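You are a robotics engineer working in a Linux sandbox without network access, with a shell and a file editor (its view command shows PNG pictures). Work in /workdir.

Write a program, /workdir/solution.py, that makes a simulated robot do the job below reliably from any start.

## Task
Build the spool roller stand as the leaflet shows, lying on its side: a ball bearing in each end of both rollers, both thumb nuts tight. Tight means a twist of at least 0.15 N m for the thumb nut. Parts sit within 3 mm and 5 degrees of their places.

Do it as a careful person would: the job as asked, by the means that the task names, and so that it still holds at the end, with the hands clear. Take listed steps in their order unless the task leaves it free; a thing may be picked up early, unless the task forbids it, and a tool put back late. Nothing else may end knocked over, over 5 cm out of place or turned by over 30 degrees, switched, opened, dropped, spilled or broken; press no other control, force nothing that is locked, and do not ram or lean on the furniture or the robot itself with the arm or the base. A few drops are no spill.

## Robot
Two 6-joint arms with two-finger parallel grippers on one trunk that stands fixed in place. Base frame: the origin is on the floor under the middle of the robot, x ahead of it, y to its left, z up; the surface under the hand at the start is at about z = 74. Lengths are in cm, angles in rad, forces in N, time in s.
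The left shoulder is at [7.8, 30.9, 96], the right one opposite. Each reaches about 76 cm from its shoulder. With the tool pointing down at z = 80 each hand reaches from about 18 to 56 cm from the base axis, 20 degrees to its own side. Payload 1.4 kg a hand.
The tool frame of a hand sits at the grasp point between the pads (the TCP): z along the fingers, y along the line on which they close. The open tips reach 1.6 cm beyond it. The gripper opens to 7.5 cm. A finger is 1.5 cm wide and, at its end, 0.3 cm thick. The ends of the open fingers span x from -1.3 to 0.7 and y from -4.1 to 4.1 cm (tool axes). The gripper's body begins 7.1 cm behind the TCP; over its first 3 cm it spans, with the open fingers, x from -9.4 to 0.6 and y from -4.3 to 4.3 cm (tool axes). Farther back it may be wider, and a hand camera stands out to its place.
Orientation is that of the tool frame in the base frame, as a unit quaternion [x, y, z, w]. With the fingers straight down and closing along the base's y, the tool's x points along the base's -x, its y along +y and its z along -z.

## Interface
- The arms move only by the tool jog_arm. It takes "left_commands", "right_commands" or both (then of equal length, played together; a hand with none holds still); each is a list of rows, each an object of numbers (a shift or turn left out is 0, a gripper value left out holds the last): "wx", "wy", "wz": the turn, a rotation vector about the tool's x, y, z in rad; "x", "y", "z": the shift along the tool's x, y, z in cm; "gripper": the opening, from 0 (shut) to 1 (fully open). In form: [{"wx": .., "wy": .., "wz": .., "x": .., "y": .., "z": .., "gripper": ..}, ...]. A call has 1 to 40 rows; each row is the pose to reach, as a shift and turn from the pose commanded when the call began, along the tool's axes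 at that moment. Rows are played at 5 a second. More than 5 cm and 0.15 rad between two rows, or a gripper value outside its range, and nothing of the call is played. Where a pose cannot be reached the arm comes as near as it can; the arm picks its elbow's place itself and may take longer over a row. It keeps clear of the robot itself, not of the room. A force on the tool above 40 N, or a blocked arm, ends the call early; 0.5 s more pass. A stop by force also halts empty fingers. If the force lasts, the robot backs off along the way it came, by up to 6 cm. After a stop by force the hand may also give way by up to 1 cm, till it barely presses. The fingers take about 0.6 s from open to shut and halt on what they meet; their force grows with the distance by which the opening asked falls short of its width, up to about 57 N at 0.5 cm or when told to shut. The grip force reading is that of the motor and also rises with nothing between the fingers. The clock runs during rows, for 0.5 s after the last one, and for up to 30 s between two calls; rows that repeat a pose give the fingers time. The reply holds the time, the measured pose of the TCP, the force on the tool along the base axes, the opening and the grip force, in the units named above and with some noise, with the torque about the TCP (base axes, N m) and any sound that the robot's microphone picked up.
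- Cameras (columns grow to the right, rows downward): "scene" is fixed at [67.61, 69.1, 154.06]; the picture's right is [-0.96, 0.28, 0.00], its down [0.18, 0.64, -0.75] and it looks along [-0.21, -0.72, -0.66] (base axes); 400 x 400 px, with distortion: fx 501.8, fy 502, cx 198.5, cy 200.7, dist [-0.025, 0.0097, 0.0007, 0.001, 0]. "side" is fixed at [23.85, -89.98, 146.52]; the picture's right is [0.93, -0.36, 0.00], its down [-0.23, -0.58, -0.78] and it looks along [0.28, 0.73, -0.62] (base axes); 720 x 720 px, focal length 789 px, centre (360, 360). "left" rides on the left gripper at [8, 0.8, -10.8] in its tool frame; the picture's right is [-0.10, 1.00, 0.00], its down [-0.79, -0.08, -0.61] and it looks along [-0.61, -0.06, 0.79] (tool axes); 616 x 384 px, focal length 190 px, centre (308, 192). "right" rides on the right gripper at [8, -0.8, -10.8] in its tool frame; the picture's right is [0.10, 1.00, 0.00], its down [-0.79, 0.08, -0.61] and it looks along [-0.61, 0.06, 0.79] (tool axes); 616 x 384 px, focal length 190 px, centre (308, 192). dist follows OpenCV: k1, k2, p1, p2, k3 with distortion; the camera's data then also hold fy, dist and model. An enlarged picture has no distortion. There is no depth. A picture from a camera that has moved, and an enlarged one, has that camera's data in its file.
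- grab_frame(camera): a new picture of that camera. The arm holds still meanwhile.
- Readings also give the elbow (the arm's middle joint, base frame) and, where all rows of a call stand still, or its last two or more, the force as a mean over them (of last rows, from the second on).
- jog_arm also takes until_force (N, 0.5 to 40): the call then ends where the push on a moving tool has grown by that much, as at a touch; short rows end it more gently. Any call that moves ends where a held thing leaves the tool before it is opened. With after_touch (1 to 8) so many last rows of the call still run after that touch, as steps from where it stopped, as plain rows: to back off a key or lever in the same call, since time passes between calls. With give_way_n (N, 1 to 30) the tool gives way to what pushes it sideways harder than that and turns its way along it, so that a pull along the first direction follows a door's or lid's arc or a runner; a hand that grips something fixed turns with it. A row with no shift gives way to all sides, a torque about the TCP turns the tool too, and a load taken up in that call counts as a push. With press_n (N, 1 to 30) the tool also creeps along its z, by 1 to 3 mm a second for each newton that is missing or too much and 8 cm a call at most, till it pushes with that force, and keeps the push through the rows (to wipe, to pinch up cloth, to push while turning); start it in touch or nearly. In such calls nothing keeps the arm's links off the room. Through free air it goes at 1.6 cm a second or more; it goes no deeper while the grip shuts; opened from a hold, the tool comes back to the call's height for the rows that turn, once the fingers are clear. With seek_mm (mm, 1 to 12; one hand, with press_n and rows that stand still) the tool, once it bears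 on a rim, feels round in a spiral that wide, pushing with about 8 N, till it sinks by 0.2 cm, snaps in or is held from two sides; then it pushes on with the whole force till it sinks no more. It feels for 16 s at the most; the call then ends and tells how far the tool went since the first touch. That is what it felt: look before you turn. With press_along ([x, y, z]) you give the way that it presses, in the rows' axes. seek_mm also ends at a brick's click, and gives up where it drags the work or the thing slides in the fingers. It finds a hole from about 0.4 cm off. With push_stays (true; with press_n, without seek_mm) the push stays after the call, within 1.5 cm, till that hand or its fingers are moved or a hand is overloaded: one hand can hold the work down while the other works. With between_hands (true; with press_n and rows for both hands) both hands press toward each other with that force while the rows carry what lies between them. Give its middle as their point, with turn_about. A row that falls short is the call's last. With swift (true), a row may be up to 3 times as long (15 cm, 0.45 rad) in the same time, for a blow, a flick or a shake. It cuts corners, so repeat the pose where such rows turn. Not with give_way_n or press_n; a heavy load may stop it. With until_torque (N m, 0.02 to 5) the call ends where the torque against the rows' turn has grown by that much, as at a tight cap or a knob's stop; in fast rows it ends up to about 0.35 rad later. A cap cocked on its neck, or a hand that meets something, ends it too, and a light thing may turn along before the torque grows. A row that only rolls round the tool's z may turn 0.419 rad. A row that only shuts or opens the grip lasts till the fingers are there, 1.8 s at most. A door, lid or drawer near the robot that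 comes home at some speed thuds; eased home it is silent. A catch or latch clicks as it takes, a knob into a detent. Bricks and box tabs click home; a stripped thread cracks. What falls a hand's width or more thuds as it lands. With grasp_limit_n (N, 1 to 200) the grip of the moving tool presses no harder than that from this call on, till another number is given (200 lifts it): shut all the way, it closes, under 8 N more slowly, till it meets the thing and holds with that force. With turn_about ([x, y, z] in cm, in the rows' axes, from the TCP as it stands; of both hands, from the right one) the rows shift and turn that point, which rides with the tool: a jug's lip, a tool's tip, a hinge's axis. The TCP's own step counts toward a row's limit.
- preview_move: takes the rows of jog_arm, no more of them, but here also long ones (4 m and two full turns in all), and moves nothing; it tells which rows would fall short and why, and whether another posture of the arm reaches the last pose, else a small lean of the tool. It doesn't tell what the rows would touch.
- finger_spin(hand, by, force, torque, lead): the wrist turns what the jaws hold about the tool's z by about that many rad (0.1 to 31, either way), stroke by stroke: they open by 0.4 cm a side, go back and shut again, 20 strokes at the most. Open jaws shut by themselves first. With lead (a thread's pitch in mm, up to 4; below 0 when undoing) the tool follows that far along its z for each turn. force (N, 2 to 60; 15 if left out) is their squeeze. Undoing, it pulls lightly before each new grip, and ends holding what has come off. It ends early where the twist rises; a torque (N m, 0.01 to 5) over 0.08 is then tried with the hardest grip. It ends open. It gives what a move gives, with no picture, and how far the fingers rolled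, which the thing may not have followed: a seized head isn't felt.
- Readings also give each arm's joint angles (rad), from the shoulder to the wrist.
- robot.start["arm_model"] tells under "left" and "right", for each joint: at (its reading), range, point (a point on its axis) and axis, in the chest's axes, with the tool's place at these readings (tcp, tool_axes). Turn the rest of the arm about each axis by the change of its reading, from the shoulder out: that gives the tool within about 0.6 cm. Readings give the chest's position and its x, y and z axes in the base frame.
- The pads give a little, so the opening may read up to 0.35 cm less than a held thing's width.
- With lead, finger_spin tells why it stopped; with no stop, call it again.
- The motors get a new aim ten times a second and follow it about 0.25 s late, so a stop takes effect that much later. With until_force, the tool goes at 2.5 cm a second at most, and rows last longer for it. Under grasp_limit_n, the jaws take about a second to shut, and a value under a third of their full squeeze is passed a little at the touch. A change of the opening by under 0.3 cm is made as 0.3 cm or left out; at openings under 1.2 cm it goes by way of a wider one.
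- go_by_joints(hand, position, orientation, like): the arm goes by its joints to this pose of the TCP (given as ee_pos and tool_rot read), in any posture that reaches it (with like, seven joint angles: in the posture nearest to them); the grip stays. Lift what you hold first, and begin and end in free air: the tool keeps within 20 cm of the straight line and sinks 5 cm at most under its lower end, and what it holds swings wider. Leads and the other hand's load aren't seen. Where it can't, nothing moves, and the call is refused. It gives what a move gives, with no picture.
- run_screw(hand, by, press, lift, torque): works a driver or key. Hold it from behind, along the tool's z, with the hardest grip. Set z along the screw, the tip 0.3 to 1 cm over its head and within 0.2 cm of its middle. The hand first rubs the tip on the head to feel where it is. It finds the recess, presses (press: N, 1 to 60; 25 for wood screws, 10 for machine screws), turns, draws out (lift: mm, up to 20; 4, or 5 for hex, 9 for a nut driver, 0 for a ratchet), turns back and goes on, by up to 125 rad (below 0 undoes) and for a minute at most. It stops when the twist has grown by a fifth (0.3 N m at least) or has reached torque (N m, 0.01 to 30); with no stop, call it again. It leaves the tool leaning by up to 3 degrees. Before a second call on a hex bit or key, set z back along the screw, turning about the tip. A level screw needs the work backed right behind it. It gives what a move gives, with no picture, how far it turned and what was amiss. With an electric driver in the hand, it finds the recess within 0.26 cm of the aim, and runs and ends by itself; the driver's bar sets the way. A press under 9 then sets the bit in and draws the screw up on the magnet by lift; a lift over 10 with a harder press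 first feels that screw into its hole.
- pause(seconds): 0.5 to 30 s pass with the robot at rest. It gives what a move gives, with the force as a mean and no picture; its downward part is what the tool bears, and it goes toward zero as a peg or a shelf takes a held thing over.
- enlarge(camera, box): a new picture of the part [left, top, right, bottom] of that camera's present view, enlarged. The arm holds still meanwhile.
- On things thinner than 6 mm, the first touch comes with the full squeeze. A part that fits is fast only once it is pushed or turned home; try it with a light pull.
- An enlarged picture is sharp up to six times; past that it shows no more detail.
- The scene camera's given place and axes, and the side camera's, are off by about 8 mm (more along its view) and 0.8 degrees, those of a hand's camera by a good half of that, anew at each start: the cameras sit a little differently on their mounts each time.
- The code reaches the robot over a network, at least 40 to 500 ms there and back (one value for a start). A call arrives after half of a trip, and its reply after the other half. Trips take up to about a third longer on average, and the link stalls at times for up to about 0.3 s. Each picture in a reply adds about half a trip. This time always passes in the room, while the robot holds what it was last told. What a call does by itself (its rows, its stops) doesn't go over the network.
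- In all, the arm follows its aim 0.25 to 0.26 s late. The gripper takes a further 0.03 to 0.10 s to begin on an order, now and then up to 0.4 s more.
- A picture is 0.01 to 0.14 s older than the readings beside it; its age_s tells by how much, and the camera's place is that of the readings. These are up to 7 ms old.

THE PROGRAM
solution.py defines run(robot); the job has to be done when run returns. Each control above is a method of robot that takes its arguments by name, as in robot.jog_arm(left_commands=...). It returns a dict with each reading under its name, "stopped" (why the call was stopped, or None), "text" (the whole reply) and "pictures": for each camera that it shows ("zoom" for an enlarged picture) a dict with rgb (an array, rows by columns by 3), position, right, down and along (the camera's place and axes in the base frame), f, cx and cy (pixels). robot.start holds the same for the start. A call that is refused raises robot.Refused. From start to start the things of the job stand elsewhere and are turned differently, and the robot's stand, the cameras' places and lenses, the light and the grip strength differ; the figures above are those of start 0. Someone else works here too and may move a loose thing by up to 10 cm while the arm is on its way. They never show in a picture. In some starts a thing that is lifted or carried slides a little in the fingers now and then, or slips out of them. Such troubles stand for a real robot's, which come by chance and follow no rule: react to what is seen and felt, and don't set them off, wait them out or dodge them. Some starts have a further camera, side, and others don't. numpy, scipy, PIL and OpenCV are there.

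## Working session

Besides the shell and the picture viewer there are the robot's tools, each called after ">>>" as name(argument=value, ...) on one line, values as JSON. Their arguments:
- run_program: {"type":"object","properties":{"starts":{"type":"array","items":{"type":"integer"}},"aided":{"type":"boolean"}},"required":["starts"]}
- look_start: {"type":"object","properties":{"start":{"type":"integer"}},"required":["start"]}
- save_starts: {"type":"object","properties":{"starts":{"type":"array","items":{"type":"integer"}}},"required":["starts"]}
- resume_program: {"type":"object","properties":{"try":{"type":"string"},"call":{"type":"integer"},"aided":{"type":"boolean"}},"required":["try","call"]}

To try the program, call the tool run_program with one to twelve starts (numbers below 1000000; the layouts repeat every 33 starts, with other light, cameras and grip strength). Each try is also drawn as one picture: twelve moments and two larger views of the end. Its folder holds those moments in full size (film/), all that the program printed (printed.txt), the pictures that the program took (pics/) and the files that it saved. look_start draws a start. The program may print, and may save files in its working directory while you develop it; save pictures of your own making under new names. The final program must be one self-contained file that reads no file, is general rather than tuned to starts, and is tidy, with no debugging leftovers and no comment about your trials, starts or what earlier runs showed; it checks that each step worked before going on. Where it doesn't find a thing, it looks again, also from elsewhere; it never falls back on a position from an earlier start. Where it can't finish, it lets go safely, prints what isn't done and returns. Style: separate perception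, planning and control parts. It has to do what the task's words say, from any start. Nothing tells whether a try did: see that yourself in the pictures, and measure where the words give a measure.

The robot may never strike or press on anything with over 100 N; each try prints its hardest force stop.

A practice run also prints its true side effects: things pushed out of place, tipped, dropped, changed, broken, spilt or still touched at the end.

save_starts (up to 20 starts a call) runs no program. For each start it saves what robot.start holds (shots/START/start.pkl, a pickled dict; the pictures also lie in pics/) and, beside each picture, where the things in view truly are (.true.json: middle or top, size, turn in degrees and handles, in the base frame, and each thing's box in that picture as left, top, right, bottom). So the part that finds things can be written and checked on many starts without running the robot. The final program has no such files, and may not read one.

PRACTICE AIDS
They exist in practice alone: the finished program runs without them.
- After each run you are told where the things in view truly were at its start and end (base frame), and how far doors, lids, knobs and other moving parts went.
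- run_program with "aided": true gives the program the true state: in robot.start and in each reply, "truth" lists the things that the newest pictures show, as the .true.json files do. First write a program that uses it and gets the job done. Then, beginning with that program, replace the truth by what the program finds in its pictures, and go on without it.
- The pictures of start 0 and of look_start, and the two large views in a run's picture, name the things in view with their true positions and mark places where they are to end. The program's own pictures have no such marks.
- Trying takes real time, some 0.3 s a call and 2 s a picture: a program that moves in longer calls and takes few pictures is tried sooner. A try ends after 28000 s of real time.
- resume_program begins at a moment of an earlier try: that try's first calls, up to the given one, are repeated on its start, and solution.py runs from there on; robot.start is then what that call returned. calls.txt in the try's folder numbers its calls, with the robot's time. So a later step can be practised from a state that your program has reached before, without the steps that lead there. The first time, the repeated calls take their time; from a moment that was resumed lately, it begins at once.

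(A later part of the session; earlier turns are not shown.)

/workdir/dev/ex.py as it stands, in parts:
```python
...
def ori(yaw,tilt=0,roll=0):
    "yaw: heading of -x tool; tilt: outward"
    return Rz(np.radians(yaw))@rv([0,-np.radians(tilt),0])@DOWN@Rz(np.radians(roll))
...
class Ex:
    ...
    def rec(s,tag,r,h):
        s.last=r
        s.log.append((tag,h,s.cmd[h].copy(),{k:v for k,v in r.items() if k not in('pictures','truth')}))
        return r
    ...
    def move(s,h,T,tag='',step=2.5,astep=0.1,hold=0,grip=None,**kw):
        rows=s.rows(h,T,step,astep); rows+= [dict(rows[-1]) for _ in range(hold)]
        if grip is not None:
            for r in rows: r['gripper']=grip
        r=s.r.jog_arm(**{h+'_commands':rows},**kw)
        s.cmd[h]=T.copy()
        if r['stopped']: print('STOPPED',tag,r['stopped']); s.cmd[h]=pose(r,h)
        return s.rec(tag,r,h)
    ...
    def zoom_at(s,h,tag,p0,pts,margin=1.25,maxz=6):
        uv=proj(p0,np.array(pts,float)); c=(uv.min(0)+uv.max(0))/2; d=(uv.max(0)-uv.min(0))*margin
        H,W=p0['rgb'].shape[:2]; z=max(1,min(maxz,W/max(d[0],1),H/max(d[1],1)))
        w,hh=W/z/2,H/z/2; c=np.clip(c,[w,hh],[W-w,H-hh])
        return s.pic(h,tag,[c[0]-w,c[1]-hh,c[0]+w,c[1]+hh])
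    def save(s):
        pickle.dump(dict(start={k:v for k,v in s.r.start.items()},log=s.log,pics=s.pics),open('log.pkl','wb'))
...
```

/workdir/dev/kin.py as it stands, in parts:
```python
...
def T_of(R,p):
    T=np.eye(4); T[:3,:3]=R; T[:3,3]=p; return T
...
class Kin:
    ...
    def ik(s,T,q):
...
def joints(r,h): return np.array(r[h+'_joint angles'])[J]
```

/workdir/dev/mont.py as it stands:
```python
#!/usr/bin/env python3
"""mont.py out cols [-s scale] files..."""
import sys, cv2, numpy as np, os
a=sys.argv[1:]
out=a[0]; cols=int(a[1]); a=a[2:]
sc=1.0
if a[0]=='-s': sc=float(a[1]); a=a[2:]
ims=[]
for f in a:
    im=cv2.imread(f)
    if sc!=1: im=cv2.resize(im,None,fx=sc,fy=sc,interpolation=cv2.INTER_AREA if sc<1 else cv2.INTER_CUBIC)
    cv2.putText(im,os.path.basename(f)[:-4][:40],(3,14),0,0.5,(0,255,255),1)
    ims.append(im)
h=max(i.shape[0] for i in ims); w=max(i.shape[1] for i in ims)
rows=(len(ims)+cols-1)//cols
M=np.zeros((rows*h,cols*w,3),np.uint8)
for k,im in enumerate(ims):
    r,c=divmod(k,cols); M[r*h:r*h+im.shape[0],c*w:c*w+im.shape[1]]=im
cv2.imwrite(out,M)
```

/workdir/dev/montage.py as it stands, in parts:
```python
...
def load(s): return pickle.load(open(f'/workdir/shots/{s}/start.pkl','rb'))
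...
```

View /workdir/view/a.png

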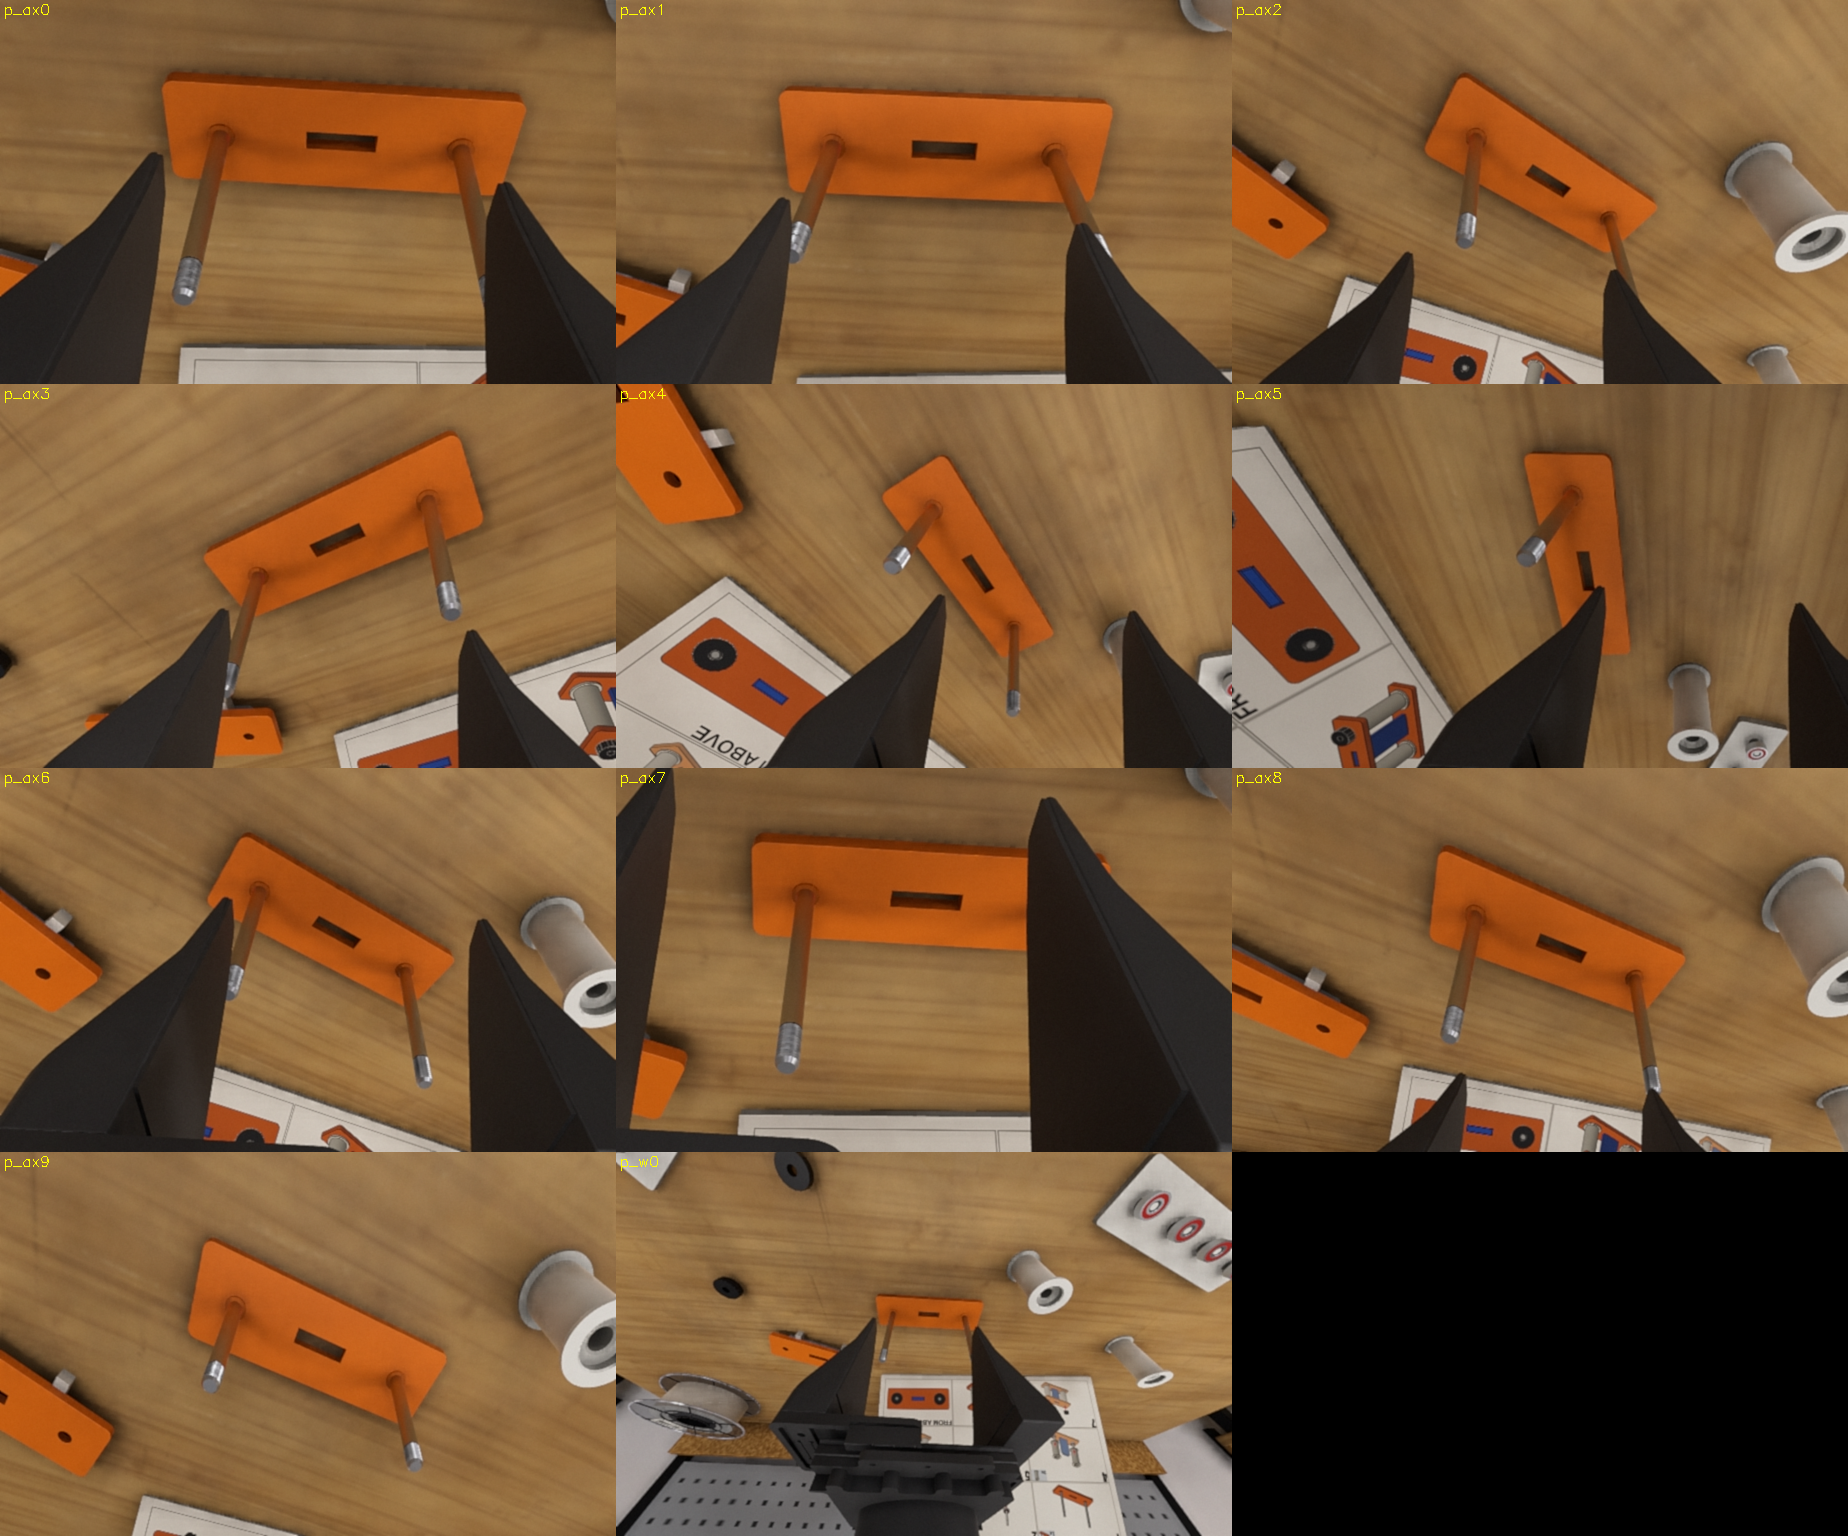

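View /workdir/view/b.png

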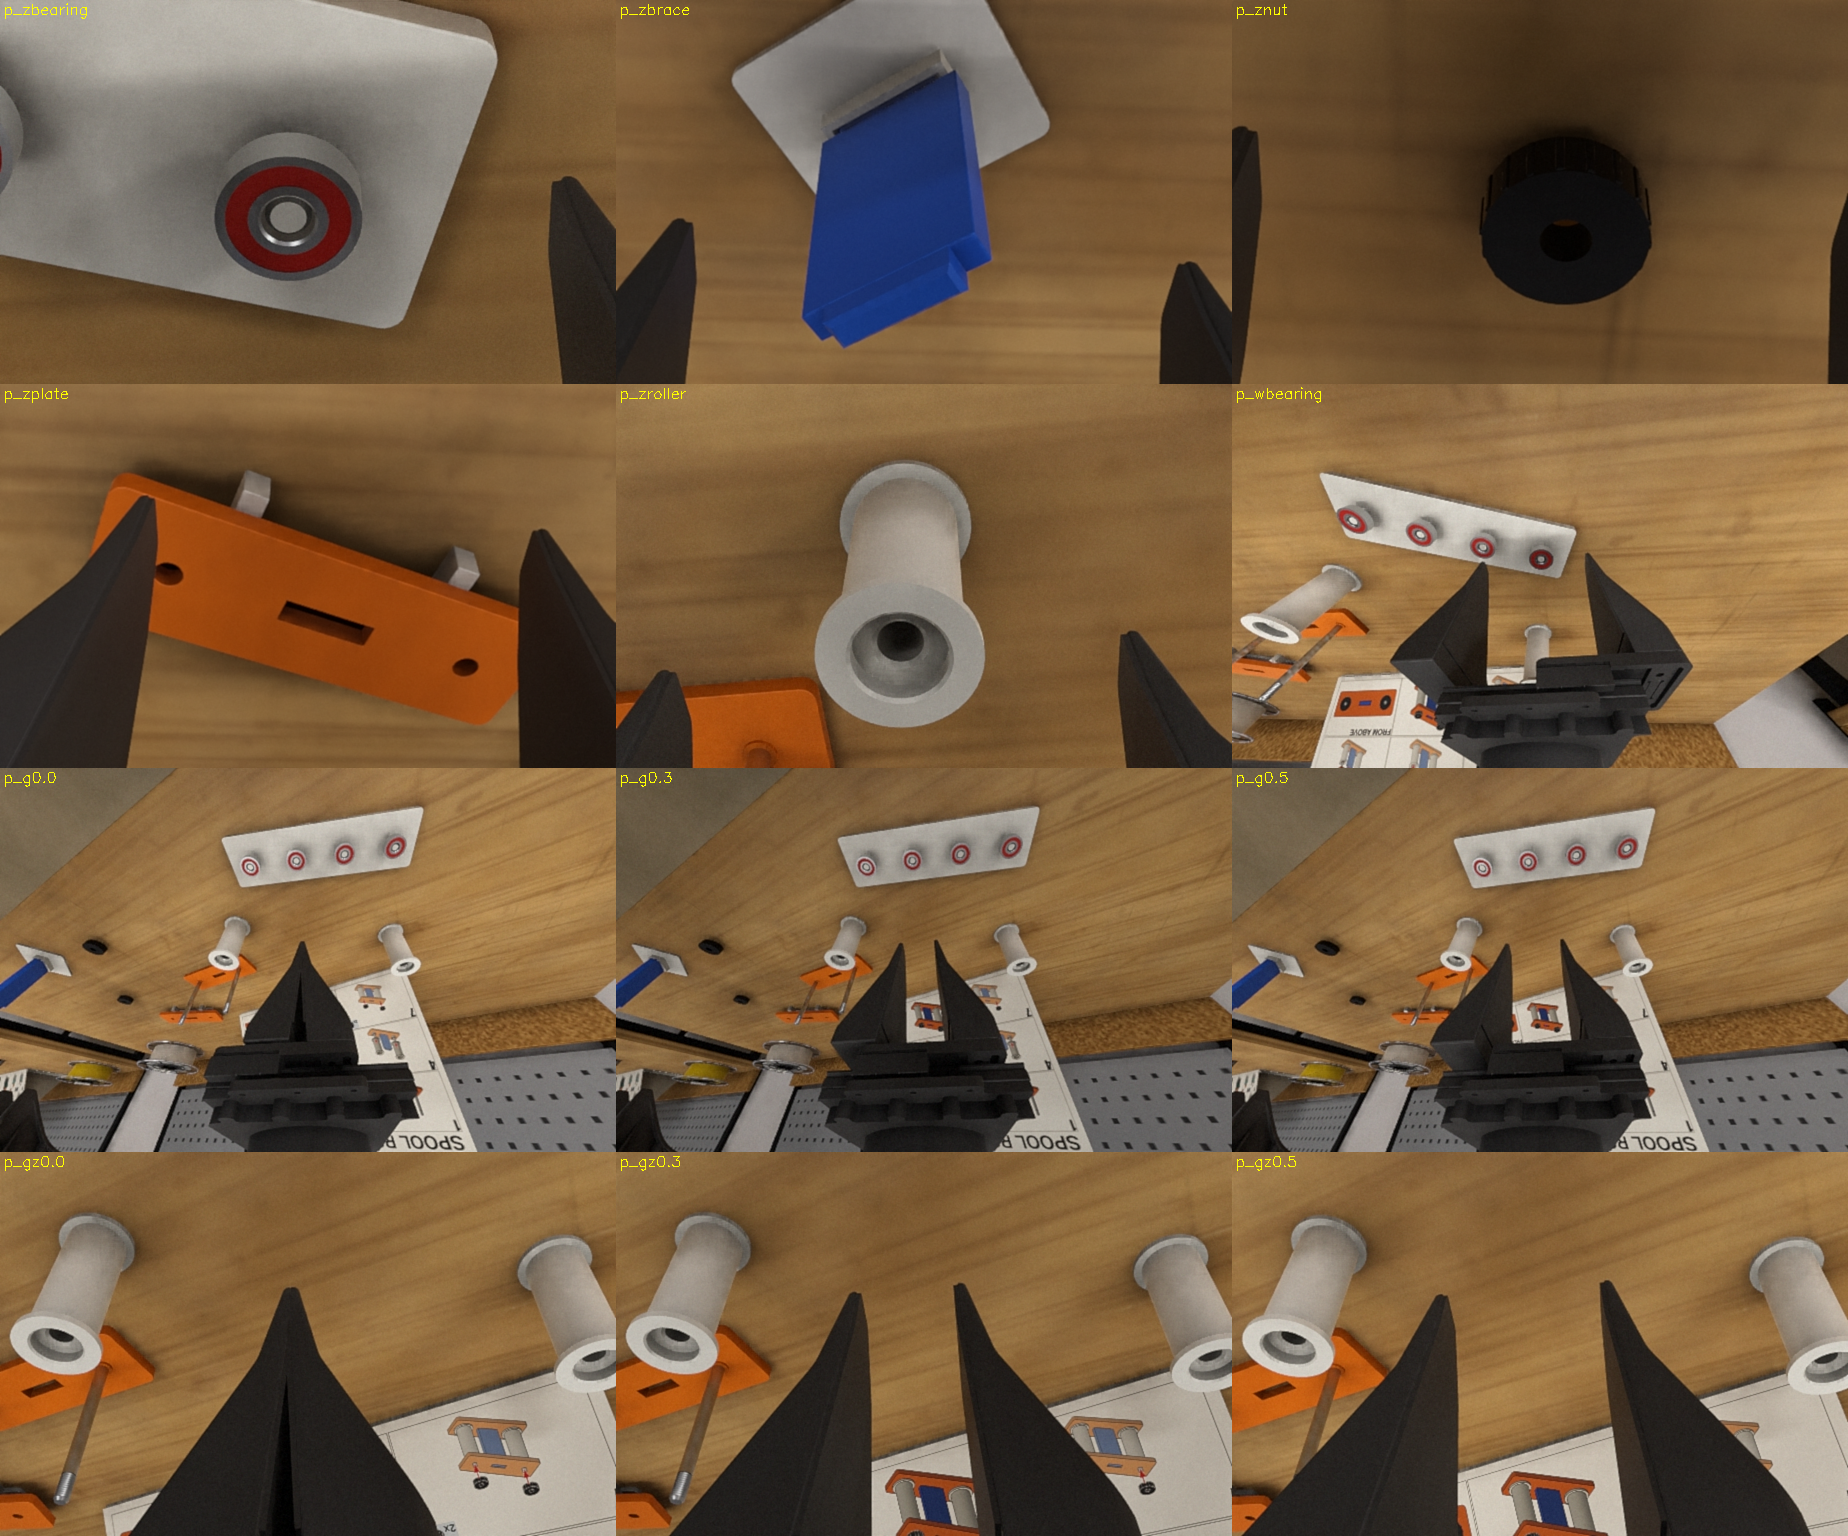

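```bash
cd /workdir; python3 - <<'EOF'
import sys,pickle; sys.path.insert(0,'/workdir/dev')
from ex import *
D=pickle.load(open('/workdir/runs/005_start4/log.pkl','rb'))
st=D['start']; K={h:Kin(st,h) for h in('left','right')}
prev={h:joints(st,h) for h in K}
for tag,h,cmd,r in D['log']:
    q=joints(r,h); qc,e=K[h].ik(cmd,q)
    print(tag.ljust(3),h[0],str((1000*(qc-prev[h])).round(0).astype(int)).ljust(32),str((1000*(q-qc)).round(0).astype(int)).ljust(26),(np.array(r[h+'_ee_pos'])-cmd[:3,3]).round(2), 'lim' if qc[3]>1.53 else '')
    prev[h]=qc
EOF
```

```text
    l [-1101  -253   368  -270   -71 -1086] [ 1 -4  6  7 17 23]        [-0.36 -0.02 -0.03] 
    r [  37  345  -18 -465   79   43]  [ 2 -3 -3 11 -6 -8]        [-0.23 -0.05  0.18] 
    r [ -75  324 -527  354  -89  -68]  [ 2 -3 -1 -8  9  9]        [0.27 0.06 0.1 ] 
    r [ -37 -251  417 -426  -26 -557]  [ 2  4 -1  6  8  9]        [-0.17 -0.14 -0.14] 
    r [ 113  132 -226  269  178 1150]  [  1  -6   4 -13  -7 -10]  [0.1  0.19 0.17] 
    r [   41    29   -31    88  -152 -1523] [ 1  3  2 -5  7 10]        [ 0.05 -0.13 -0.2 ] 
    r [   7 -205  340 -136    0 -517]  [ 1  4  2  3  7 14]        [-0.12 -0.17 -0.16] 
    r [ -92   86 -139   53    0  955]  [  2  -7   6  -9   7 -12]  [ 0.14 -0.07  0.09] 
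    r [  -9 -158  251  -93    0  515]  [ -1   6  -3   8   3 -14]  [-0.05 -0.27 -0.09] 
    r [  11   13   -4 -441   61 -351]  [-1 -6  1 11 -8 14]        [-0.33  0.    0.12] 
    r [  -9  144 -538  566  -26   -1]  [  2  -7   7 -11   9  10]  [0.11 0.01 0.13] 
    r [  51 -114  458 -235   54  398]  [ -2   3   4   2  -8 -11]  [-0.22 -0.09 -0.2 ] 
    r [ -18   50 -235  259  -46  -13]  [  2 -11  12 -38  11   0]  [0.61 0.21 0.07] 
    r [-235 -585  765 -188  -19 -235]  [ 3  3 -5 14 11 21]        [-0.16 -0.06  0.07] 
    r [   0  244  283 -526    0    0]  [  0 -10   3   8   9  10]  [-0.09 -0.13  0.16] 
    r [   0 -244 -283  526    0    0]  [  2   0   6 -27   7   7]  [ 0.49  0.03 -0.15] 
    r [-531  -80   77    2  -46 -529]  [ 2 -2  7 -6 11 28]        [-0.11 -0.03 -0.07] 
    r [   0   52  118 -170    0    0]  [ 2 -5  1  3  8 11]        [-0.13 -0.01  0.08] 
    r [   0  -52 -118  170    0    0]  [  2   1   7 -27   8  11]  [ 0.35 -0.17 -0.25] 
    r [  302   882 -1206   321    26   301] [ -2 -15  23 -37  -9 -13]  [0.45 0.03 0.09] 
    r [   0   42  301 -343    0    0]  [-1 -7  3  4 -8 -8]        [-0.1   0.02  0.23] 
    r [-188 -486  280  207  -16 -187]  [  1   7  -2 -15   8  17]  [ 0.4  -0.09 -0.15] 
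    l [  19  102  102 -123   33   15]  [ 1 -3 -4 17 -9 -6]        [-0.18 -0.23  0.18] 
    l [ 497  248 -286  119   30  496]  [  1  -6   9 -17  -9 -23]  [ 0.16 -0.09 -0.07] 
    l [   0  190  255 -445    0    0]  [  1  -6   3   2  -9 -11]  [-0.16 -0.1   0.11] 
    l [   6 -270 -164  347   13    6]  [ -1   9  -2 -17  -8 -12]  [ 0.41 -0.18 -0.27] 
    l [ 519  533 -786  339  -13  519]  [ -2  -7   8 -23   5 -19]  [ 0.42 -0.06  0.05] 
    l [   0   16  183 -199    0    0]  [  0  -4  -6  10   3 -11]  [-0.02  0.12  0.3 ] 
    l [-255 -348  425  -77    0 -255]  [ 0  5  0  8  9 18]        [-0.11  0.09 -0.13] 
    l [  48 -122  236 -288   19 -303]  [-1  8 -7 25 -5 25]        [-0.44 -0.03 -0.08] 
fr  l [ 24  71 -28 -43   4  24]        [ -1  -6   4  11  -7 -12]  [-0.37  0.09  0.06] 
fr  l [ -1 -24  23   1   0  -1]        [ 1  6 -4  6 -6 -9]        [-0.11 -0.07 -0.12] 
fr  l [-3  0  0  0  0 -3]              [ 1  7 -2  5 -5 -8]        [-0.15 -0.05 -0.13] 
fr  l [-98  34 -32  -4 -17 -96]        [ 2 -4  1  7 11 13]        [-0.19  0.08  0.09] 
fr  l [  8  16 -29  13   1   8]        [-1 -6  2 -3  9  0]        [0.12 0.1  0.1 ] 
fr  l [-2 -6  9 -2  0 -2]              [ 0  3 -7 -1 10  3]        [ 0.28 -0.02  0.09] 
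fr  l [100 -96 137 -39  17  99]        [  0   5  -5  15  -7 -16]  [-0.22  0.08 -0.  ] 
fr  l [  1 -16  17  -1   0   1]        [ -1   7  -4   9  -7 -11]  [-0.16  0.03 -0.1 ] 
fr  l [ 1  0 -6  5  0  1]              [  0   4   0   3  -7 -11]  [-0.15  0.01 -0.12] 
fr  l [ -90   92 -212  118  -16  -89]  [  2  -3   3 -13   8  11]  [ 0.24 -0.14  0.06] 
fr  l [ 1 10 -6 -5  0  1]              [ 1 -5  8 -2  7  9]        [-0.12  0.07  0.04] 
fr  l [-1  3 -3 -1  0 -1]              [ 2 -8  7 -1  8 10]        [-0.13  0.03  0.12] 
fr  l [   1 -141  137    4    0    1]  [ 2  5 -2 -6  8  9]        [ 0.14 -0.06 -0.13] 
fr  l [ 0 -5 10 -6  0  0]              [ 1  2  0  0  8 10]        [-0.    0.02 -0.09] 
fr  l [ 1  2 -2  0  0  1]              [0 1 3 1 7 8]              [-0.04  0.08 -0.06] 
fr  l [  71  155 -169   15   12   70]  [  0  -6   5  -8  -4 -12]  [ 0.08 -0.07  0.08] 
fr  l [ -3 -21  23  -2   0  -3]        [ 0  6 -4 -6 -3 -7]        [ 0.15 -0.15 -0.12] 
fr  l [-2 -5 11 -6  0 -2]              [ 0  4 -1  1 -3 -4]        [-0.05 -0.08 -0.09] 
fr  l [ 60 -64 116 -51  10  59]        [ -2   4  -2  12 -11 -15]  [-0.29  0.12 -0.09] 
fr  l [  2  17 -12  -5   0   2]        [ -3  -6   3   9 -10 -14]  [-0.24  0.12  0.1 ] 
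fr  l [ 3  2  1 -3  1  3]              [ -2  -7   2   6  -9 -13]  [-0.17  0.05  0.13] 
fr  l [-48   0 -49  48  -8 -47]        [ -1  -5   8 -14  -2  11]  [ 0.05 -0.14 -0.01] 
fr  l [ -7 -16  25  -9  -1  -7]        [-1  4  1  2 -1  9]        [-0.08 -0.04 -0.13] 
fr  l [ 1 -7  5  2  0  1]              [-1  5 -2  0 -1  7]        [-0.   -0.07 -0.12] 
fr  l [-86 -56 101 -46 -15 -85]        [ 0  2 -2 14 10 13]        [-0.2   0.16  0.02] 
fr  l [-2 -8 -2 10  0 -2]              [0 5 0 0 9 8]              [ 0.02  0.04 -0.15] 
fr  l [-2  5 -9  4  0 -2]              [ 0 -2  4 -4 10  8]        [ 0.    0.06 -0.02] 
fr  l [ 68  39 -78  41  12  67]        [ -1  -7   8 -13  -2 -15]  [ 0.15 -0.02  0.08] 
fr  l [-5 -8  5  3 -1 -5]              [ 0  1  0 -9 -1 -6]        [ 0.14 -0.11  0.  ] 
fr  l [  2   7 -12   5   0   2]        [ 0 -7  7 -7 -2 -7]        [ 0.01 -0.02  0.08] 
    l [0 0 0 0 0 0]                    [ 0  2 -4  2 -2 -7]        [ 0.05 -0.03  0.08] 
    l [0 0 0 0 0 0]                    [ 2  2 -2  3 -2 -7]        [-0.02 -0.06  0.04] 
    l [0 0 0 0 0 0]                    [-2  0 -2  2 -2 -7]        [-0.01  0.01  0.04] 
```

```bash
cd /workdir; python3 - <<'EOF'
import cv2,numpy as np
R='/workdir/runs/005_start4/'
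a=cv2.imread(R+'p_ax0.png'); b=cv2.imread(R+'p_zbearing.png'); c=cv2.imread(R+'p_zbrace.png'); d=cv2.imread('/workdir/runs/003_start0/z_axle.png'); e=cv2.imread(R+'p_zroller.png'); f=cv2.imread('/workdir/runs/003_start0/z_brace.png')
up=lambda im,s: cv2.resize(im,None,fx=s,fy=s,interpolation=cv2.INTER_CUBIC)
row1=np.hstack([up(a[60:180,150:270],4),up(a[200:320,130:250],4),up(b[125:285,210:370],3)])
row2=np.hstack([up(d[20:140,280:400],4),up(f[60:300,200:440],2),up(e[190:350,205:365],3)])
cv2.imwrite('/workdir/view/a.png',np.vstack([row1,row2]))
print(a[120,155:175]); print(a[70:90,300])
EOF
```

```text
[[ 43  74 104]
 [ 43  74 104]
 [ 43  74 103]
 [ 43  73 101]
 [ 42  72 100]
 [ 40  70  98]
 [ 39  68  95]
 [ 38  66  92]
 [ 36  64  92]
 [ 30  60  96]
 [ 27  64 118]
 [ 31  79 152]
 [ 26  84 171]
 [ 20  83 176]
 [ 18  82 175]
 [ 18  81 174]
 [ 17  82 173]
 [ 18  82 174]
 [ 19  81 174]
 [ 18  80 173]]
[[ 43  72 102]
 [ 40  69  97]
 [ 41  69  97]
 [ 40  68  94]
 [ 38  65  91]
 [ 37  63  88]
 [ 38  65  90]
 [ 37  64  91]
 [ 35  61  96]
 [ 19  48  95]
 [  8  40  96]
 [  4  40 101]
 [  4  41 105]
 [  4  42 106]
 [  4  43 107]
 [  6  44 110]
 [  4  43 111]
 [  0  43 113]
 [ 11  59 135]
 [ 28  81 164]]
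```

View /workdir/view/a.png

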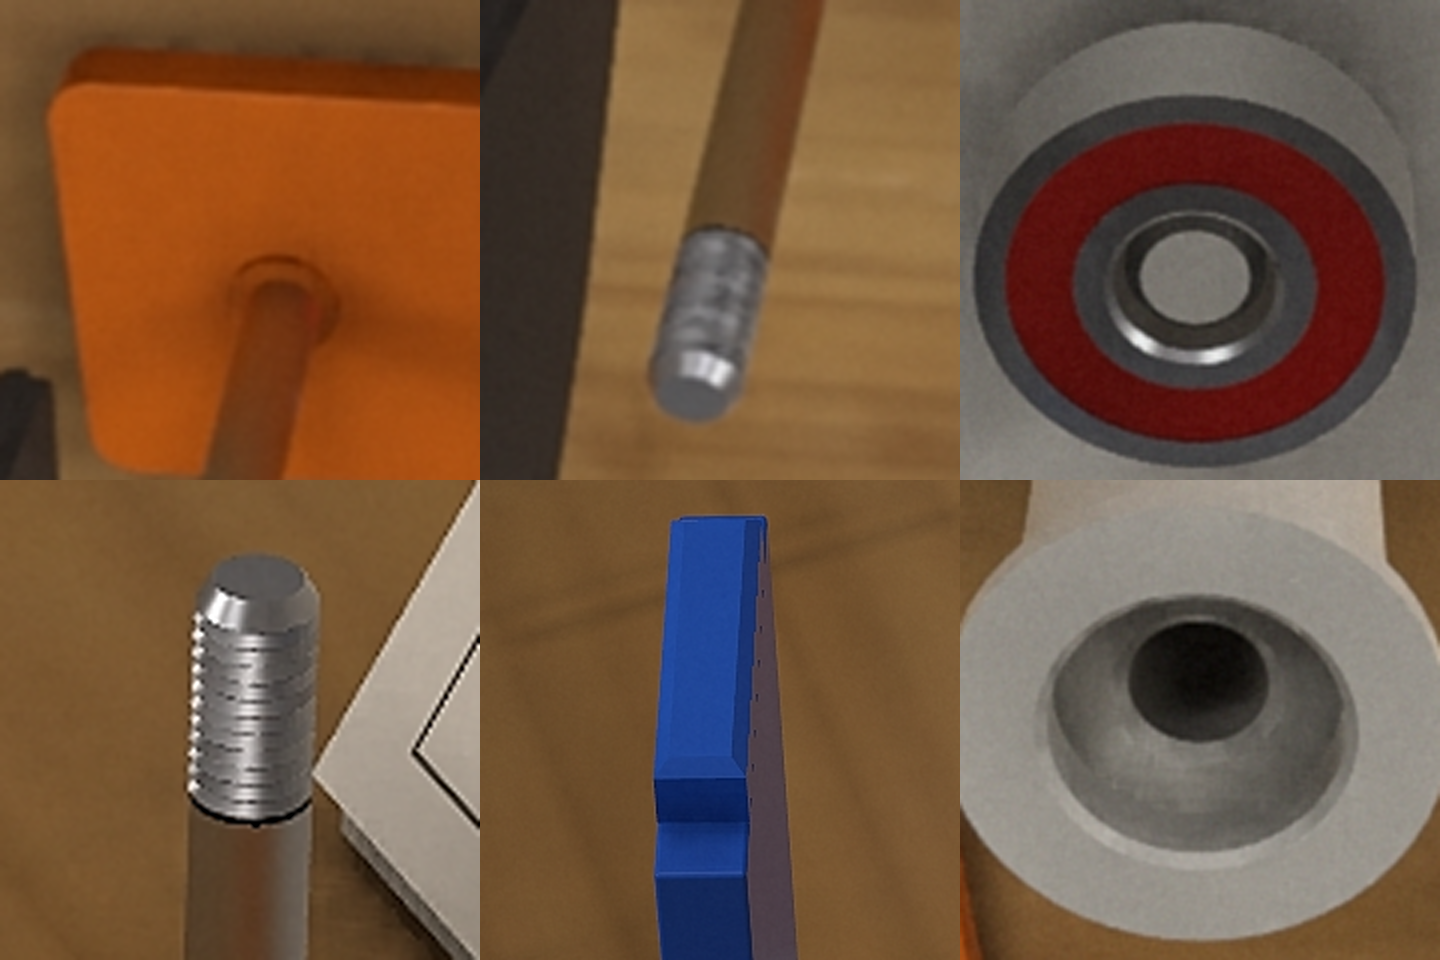

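```bash
cd /workdir; cat > solution.py <<'EOF'
import sys; sys.path.insert(0,'/workdir/dev')
from ex import *
def run(robot):
    E=Ex(robot); st=robot.start
    E.move('left',T_of(ori(0,10),[30,40,97]))
    h='right'; k=0
    side=st['pictures']['side']
    print(side['position'],side['along'])
    box=np.array([[x,y,z,1] for x in(-10,10) for y in(-5,5) for z in(-20,2)])
    for yaw,g in [(0,1),(0,0.3),(-45,1),(45,0.3),(90,1)]:
        T=T_of(ori(yaw,0),[38,-22,90])
        r=E.move(h,T,hold=4,grip=g)
        E.zoom_at('side',f's{k}',side,(box@T.T)[:,:3],1.0); k+=1
    E.move(h,T_of(ori(20,10),[40,-15,88]),grip=1)
    for j,d in enumerate([[2,1,0],[-0.3,0.2,0],[0,0,-2],[0,0,2]]):
        T=E.cmd[h].copy(); T[:3,3]+=d
        E.move(h,T,tag='mv')
        for i in range(8):
            if j%2: E.move(h,T,tag='st')
            else: E.rec('pa',robot.pause(seconds=0.5),h)
    E.save()
EOF
cat > dev/fric.py <<'EOF'
import sys,pickle; sys.path.insert(0,'/workdir/dev')
from ex import *
D=pickle.load(open(sys.argv[1]+'/log.pkl','rb'))
st=D['start']; K={h:Kin(st,h) for h in('left','right')}
prev={h:joints(st,h) for h in K}
for tag,h,cmd,r in D['log']:
    q=joints(r,h); qc,e=K[h].ik(cmd,q)
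    if tag: print(tag.ljust(3),r['t'],h[0],str((1000*(qc-prev[h])).round(0).astype(int)).ljust(32),str((1000*(q-qc)).round(0).astype(int)).ljust(26),(np.array(r[h+'_ee_pos'])-cmd[:3,3]).round(2), r[h+'_force'],'lim' if qc[3]>1.53 else '')
    prev[h]=qc
EOF
```

```text
(no output)
```

>>> run_program(starts=[4])

```text
start 4: the program ran to its end; ended at 64 s after 48 calls; force stops 0; side effects: none; picture: runs/006_start4/film.png
truly, at the start (base frame, cm): axle plate middle [46.9, -9.0, 79.0], turned -89.0 degrees; ball bearing middle [37.0, 25.1, 75.9], turned -108.0 degrees; flanged roller middle [39.3, 1.9, 77.7], turned -72.0 degrees; ball bearing middle [33.9, 15.2, 75.9], turned -108.0 degrees; ball bearing middle [35.4, 20.2, 75.9], turned -108.0 degrees; flanged roller middle [50.8, 23.5, 77.7], turned -59.0 degrees; ball bearing middle [32.3, 10.3, 75.9], turned -108.0 degrees; cross brace middle [30.5, -36.2, 79.0], turned -57.0 degrees; side plate middle [56.9, -27.5, 75.6], turned -110.0 degrees; thumb nut middle [44.9, -36.0, 74.7], turned 9.0 degrees; thumb nut middle [32.3, -22.4, 74.7], turned 27.0 degrees; peg board middle [34.6, 17.7, 75.1], turned -108.0 degrees; brace holder middle [30.5, -36.2, 74.6], turned -57.0 degrees; plate rest middle [56.9, -27.5, 74.6], turned -110.0 degrees
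truly, at the end (base frame, cm): axle plate middle [46.9, -9.0, 79.0], turned -89.0 degrees; ball bearing middle [37.0, 25.1, 75.9], turned -108.0 degrees; flanged roller middle [39.3, 1.9, 77.7], turned -72.0 degrees; ball bearing middle [33.9, 15.2, 75.9], turned -108.0 degrees; ball bearing middle [35.4, 20.2, 75.9], turned -108.0 degrees; flanged roller middle [50.8, 23.5, 77.7], turned -59.0 degrees; ball bearing middle [32.3, 10.3, 75.9], turned -108.0 degrees; cross brace middle [30.5, -36.2, 79.0], turned -57.0 degrees; side plate middle [56.9, -27.5, 75.6], turned -110.0 degrees; thumb nut middle [44.9, -36.0, 74.7], turned 9.0 degrees; thumb nut middle [32.3, -22.4, 74.7], turned 27.0 degrees; plate rest middle [56.9, -27.5, 74.6], turned -110.0 degrees; brace holder middle [30.5, -36.2, 74.6], turned -57.0 degrees; peg board middle [34.6, 17.7, 75.1], turned -108.0 degrees; leaflet middle [70.8, 4.4, 87.3], turned -85.0 degrees
[  9.48  58.94 148.29] [ 0.41  -0.619 -0.67 ]
```

```bash
cd /workdir; R=$(ls -d runs/* | tail -1); cat $R/printed.txt | cut -c1-300; python3 dev/fric.py $R; dev/mont.py view/a.png 3 -s 0.8 $R/p_s?.png
```

```text
[  9.48  58.94 148.29] [ 0.41  -0.619 -0.67 ]
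mv  25.8 r [   3   83 -125   42    0    3]  [ -1 -11  11 -22  -6 -12]  [0.21 0.07 0.09] [-3.3, -1.6, -0.3] 
pa  27.1 r [0 0 0 0 0 0]                    [ -1  -9  11 -11  -6 -12]  [ 0.05 -0.01  0.08] [-3.5, -1.9, -0.2] 
pa  28.3 r [0 0 0 0 0 0]                    [  0  -9   9 -11  -6 -12]  [0.06 0.   0.09] [-3.6, -2.0, 0.4] 
pa  29.6 r [0 0 0 0 0 0]                    [  0  -9   9 -11  -6 -12]  [0.07 0.01 0.09] [-3.2, -1.4, -0.4] 
pa  30.8 r [0 0 0 0 0 0]                    [  0  -9   9 -11  -6 -12]  [0.07 0.01 0.09] [-2.6, -1.6, 0.2] 
pa  32.1 r [0 0 0 0 0 0]                    [  0  -9   9 -11  -6 -12]  [0.07 0.01 0.09] [-1.8, -1.9, -0.9] 
pa  33.3 r [0 0 0 0 0 0]                    [  0  -9   9 -11  -6 -12]  [0.08 0.01 0.09] [-2.8, -0.4, -0.1] 
pa  34.6 r [0 0 0 0 0 0]                    [  0  -7   9 -11  -6 -12]  [0.08 0.02 0.09] [-2.3, -1.2, -0.5] 
pa  35.9 r [0 0 0 0 0 0]                    [  0  -7   9 -11  -6 -12]  [0.08 0.02 0.08] [-1.2, -1.3, 0.3] 
mv  36.8 r [ 7 -7 11 -4  1  7]              [ -2  -1   1  -7  -6 -14]  [0.17 0.03 0.03] [1.7, 0.4, -0.1] 
st  37.8 r [0 0 0 0 0 0]                    [ -2  -1   1  -7  -6 -12]  [0.16 0.04 0.03] [2.2, 0.3, 0.0] 
st  38.8 r [0 0 0 0 0 0]                    [ -1  -1   1  -7  -6 -12]  [0.15 0.04 0.02] [1.6, -0.3, 0.8] 
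st  39.7 r [0 0 0 0 0 0]                    [ -1  -1   1  -7  -6 -12]  [0.14 0.04 0.02] [1.4, 0.1, 0.3] 
st  40.7 r [0 0 0 0 0 0]                    [ -1  -1   1  -7  -6 -12]  [0.14 0.04 0.02] [1.1, -1.3, 0.5] 
st  41.7 r [0 0 0 0 0 0]                    [ -1  -1   1  -7  -6 -12]  [0.13 0.04 0.01] [2.1, 0.0, 0.8] 
st  42.6 r [0 0 0 0 0 0]                    [ -1  -1   1  -7  -6 -12]  [0.13 0.04 0.01] [1.0, 1.0, 0.3] 
st  43.6 r [0 0 0 0 0 0]                    [ -1  -1   1  -7  -6 -12]  [0.12 0.04 0.01] [1.2, -0.4, -0.6] 
st  44.6 r [0 0 0 0 0 0]                    [ -1  -1   1  -7  -6 -12]  [0.12 0.04 0.01] [1.2, 0.2, 0.1] 
mv  45.5 r [  0  23  48 -70   0   0]        [ -1  -6   0  17  -6 -12]  [-0.33 -0.14  0.22] [0.0, -0.8, 1.5] 
pa  46.8 r [0 0 0 0 0 0]                    [ -1  -6   2   4  -6 -10]  [-0.14 -0.04  0.19] [-0.2, -0.9, 0.8] 
pa  48.1 r [0 0 0 0 0 0]                    [ -1  -6   2   4  -6 -10]  [-0.15 -0.04  0.18] [0.4, 0.6, 2.1] 
pa  49.3 r [0 0 0 0 0 0]                    [ -1  -5   2   4  -6 -10]  [-0.15 -0.04  0.17] [-0.8, -1.4, 0.8] 
pa  50.6 r [0 0 0 0 0 0]                    [ -1  -5   2   4  -6 -10]  [-0.16 -0.04  0.16] [-0.7, -0.3, 0.9] 
pa  51.8 r [0 0 0 0 0 0]                    [ -1  -5   2   4  -6 -10]  [-0.17 -0.05  0.15] [0.0, -0.7, 1.8] 
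pa  53.1 r [0 0 0 0 0 0]                    [ -1  -5   2   4  -6 -10]  [-0.17 -0.05  0.14] [0.1, 0.7, 0.4] 
pa  54.4 r [0 0 0 0 0 0]                    [ -1  -5   2   4  -6 -10]  [-0.17 -0.06  0.13] [0.0, -0.3, 1.3] 
pa  55.6 r [0 0 0 0 0 0]                    [ -1  -5   2   4  -6 -10]  [-0.18 -0.06  0.12] [0.3, -0.6, 0.2] 
mv  56.6 r [  0 -23 -48  70   0   0]        [ -1   1  12 -21  -6 -10]  [ 0.16  0.1  -0.27] [0.7, -0.2, -1.3] 
st  57.5 r [0 0 0 0 0 0]                    [ -1   1   8 -11  -6 -10]  [-0.05 -0.02 -0.2 ] [1.4, 0.3, -2.3] 
st  58.5 r [0 0 0 0 0 0]                    [ -1   1   8 -11  -6 -10]  [-0.05 -0.01 -0.19] [0.8, -0.6, -2.4] 
st  59.5 r [0 0 0 0 0 0]                    [ -1   1   8 -11  -6 -10]  [-0.04 -0.01 -0.18] [0.2, -0.5, -1.1] 
st  60.4 r [0 0 0 0 0 0]                    [ -1   1   8 -11  -6 -10]  [-0.03 -0.01 -0.17] [0.2, -0.4, -0.6] 
st  61.4 r [0 0 0 0 0 0]                    [ -1   1   8  -9  -6 -10]  [-0.02  0.   -0.16] [0.5, -0.3, -1.6] 
st  62.4 r [0 0 0 0 0 0]                    [ -1  -1   7  -9  -6 -10]  [-0.02  0.   -0.15] [-0.1, -0.9, -1.0] 
st  63.3 r [0 0 0 0 0 0]                    [ -1  -1   7  -9  -6 -10]  [ 0.01  0.03 -0.15] [0.6, 0.7, -1.7] 
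st  64.3 r [0 0 0 0 0 0]                    [ -1  -1   7  -9  -6 -10]  [ 0.01  0.03 -0.14] [0.6, -0.3, -1.0] 
```

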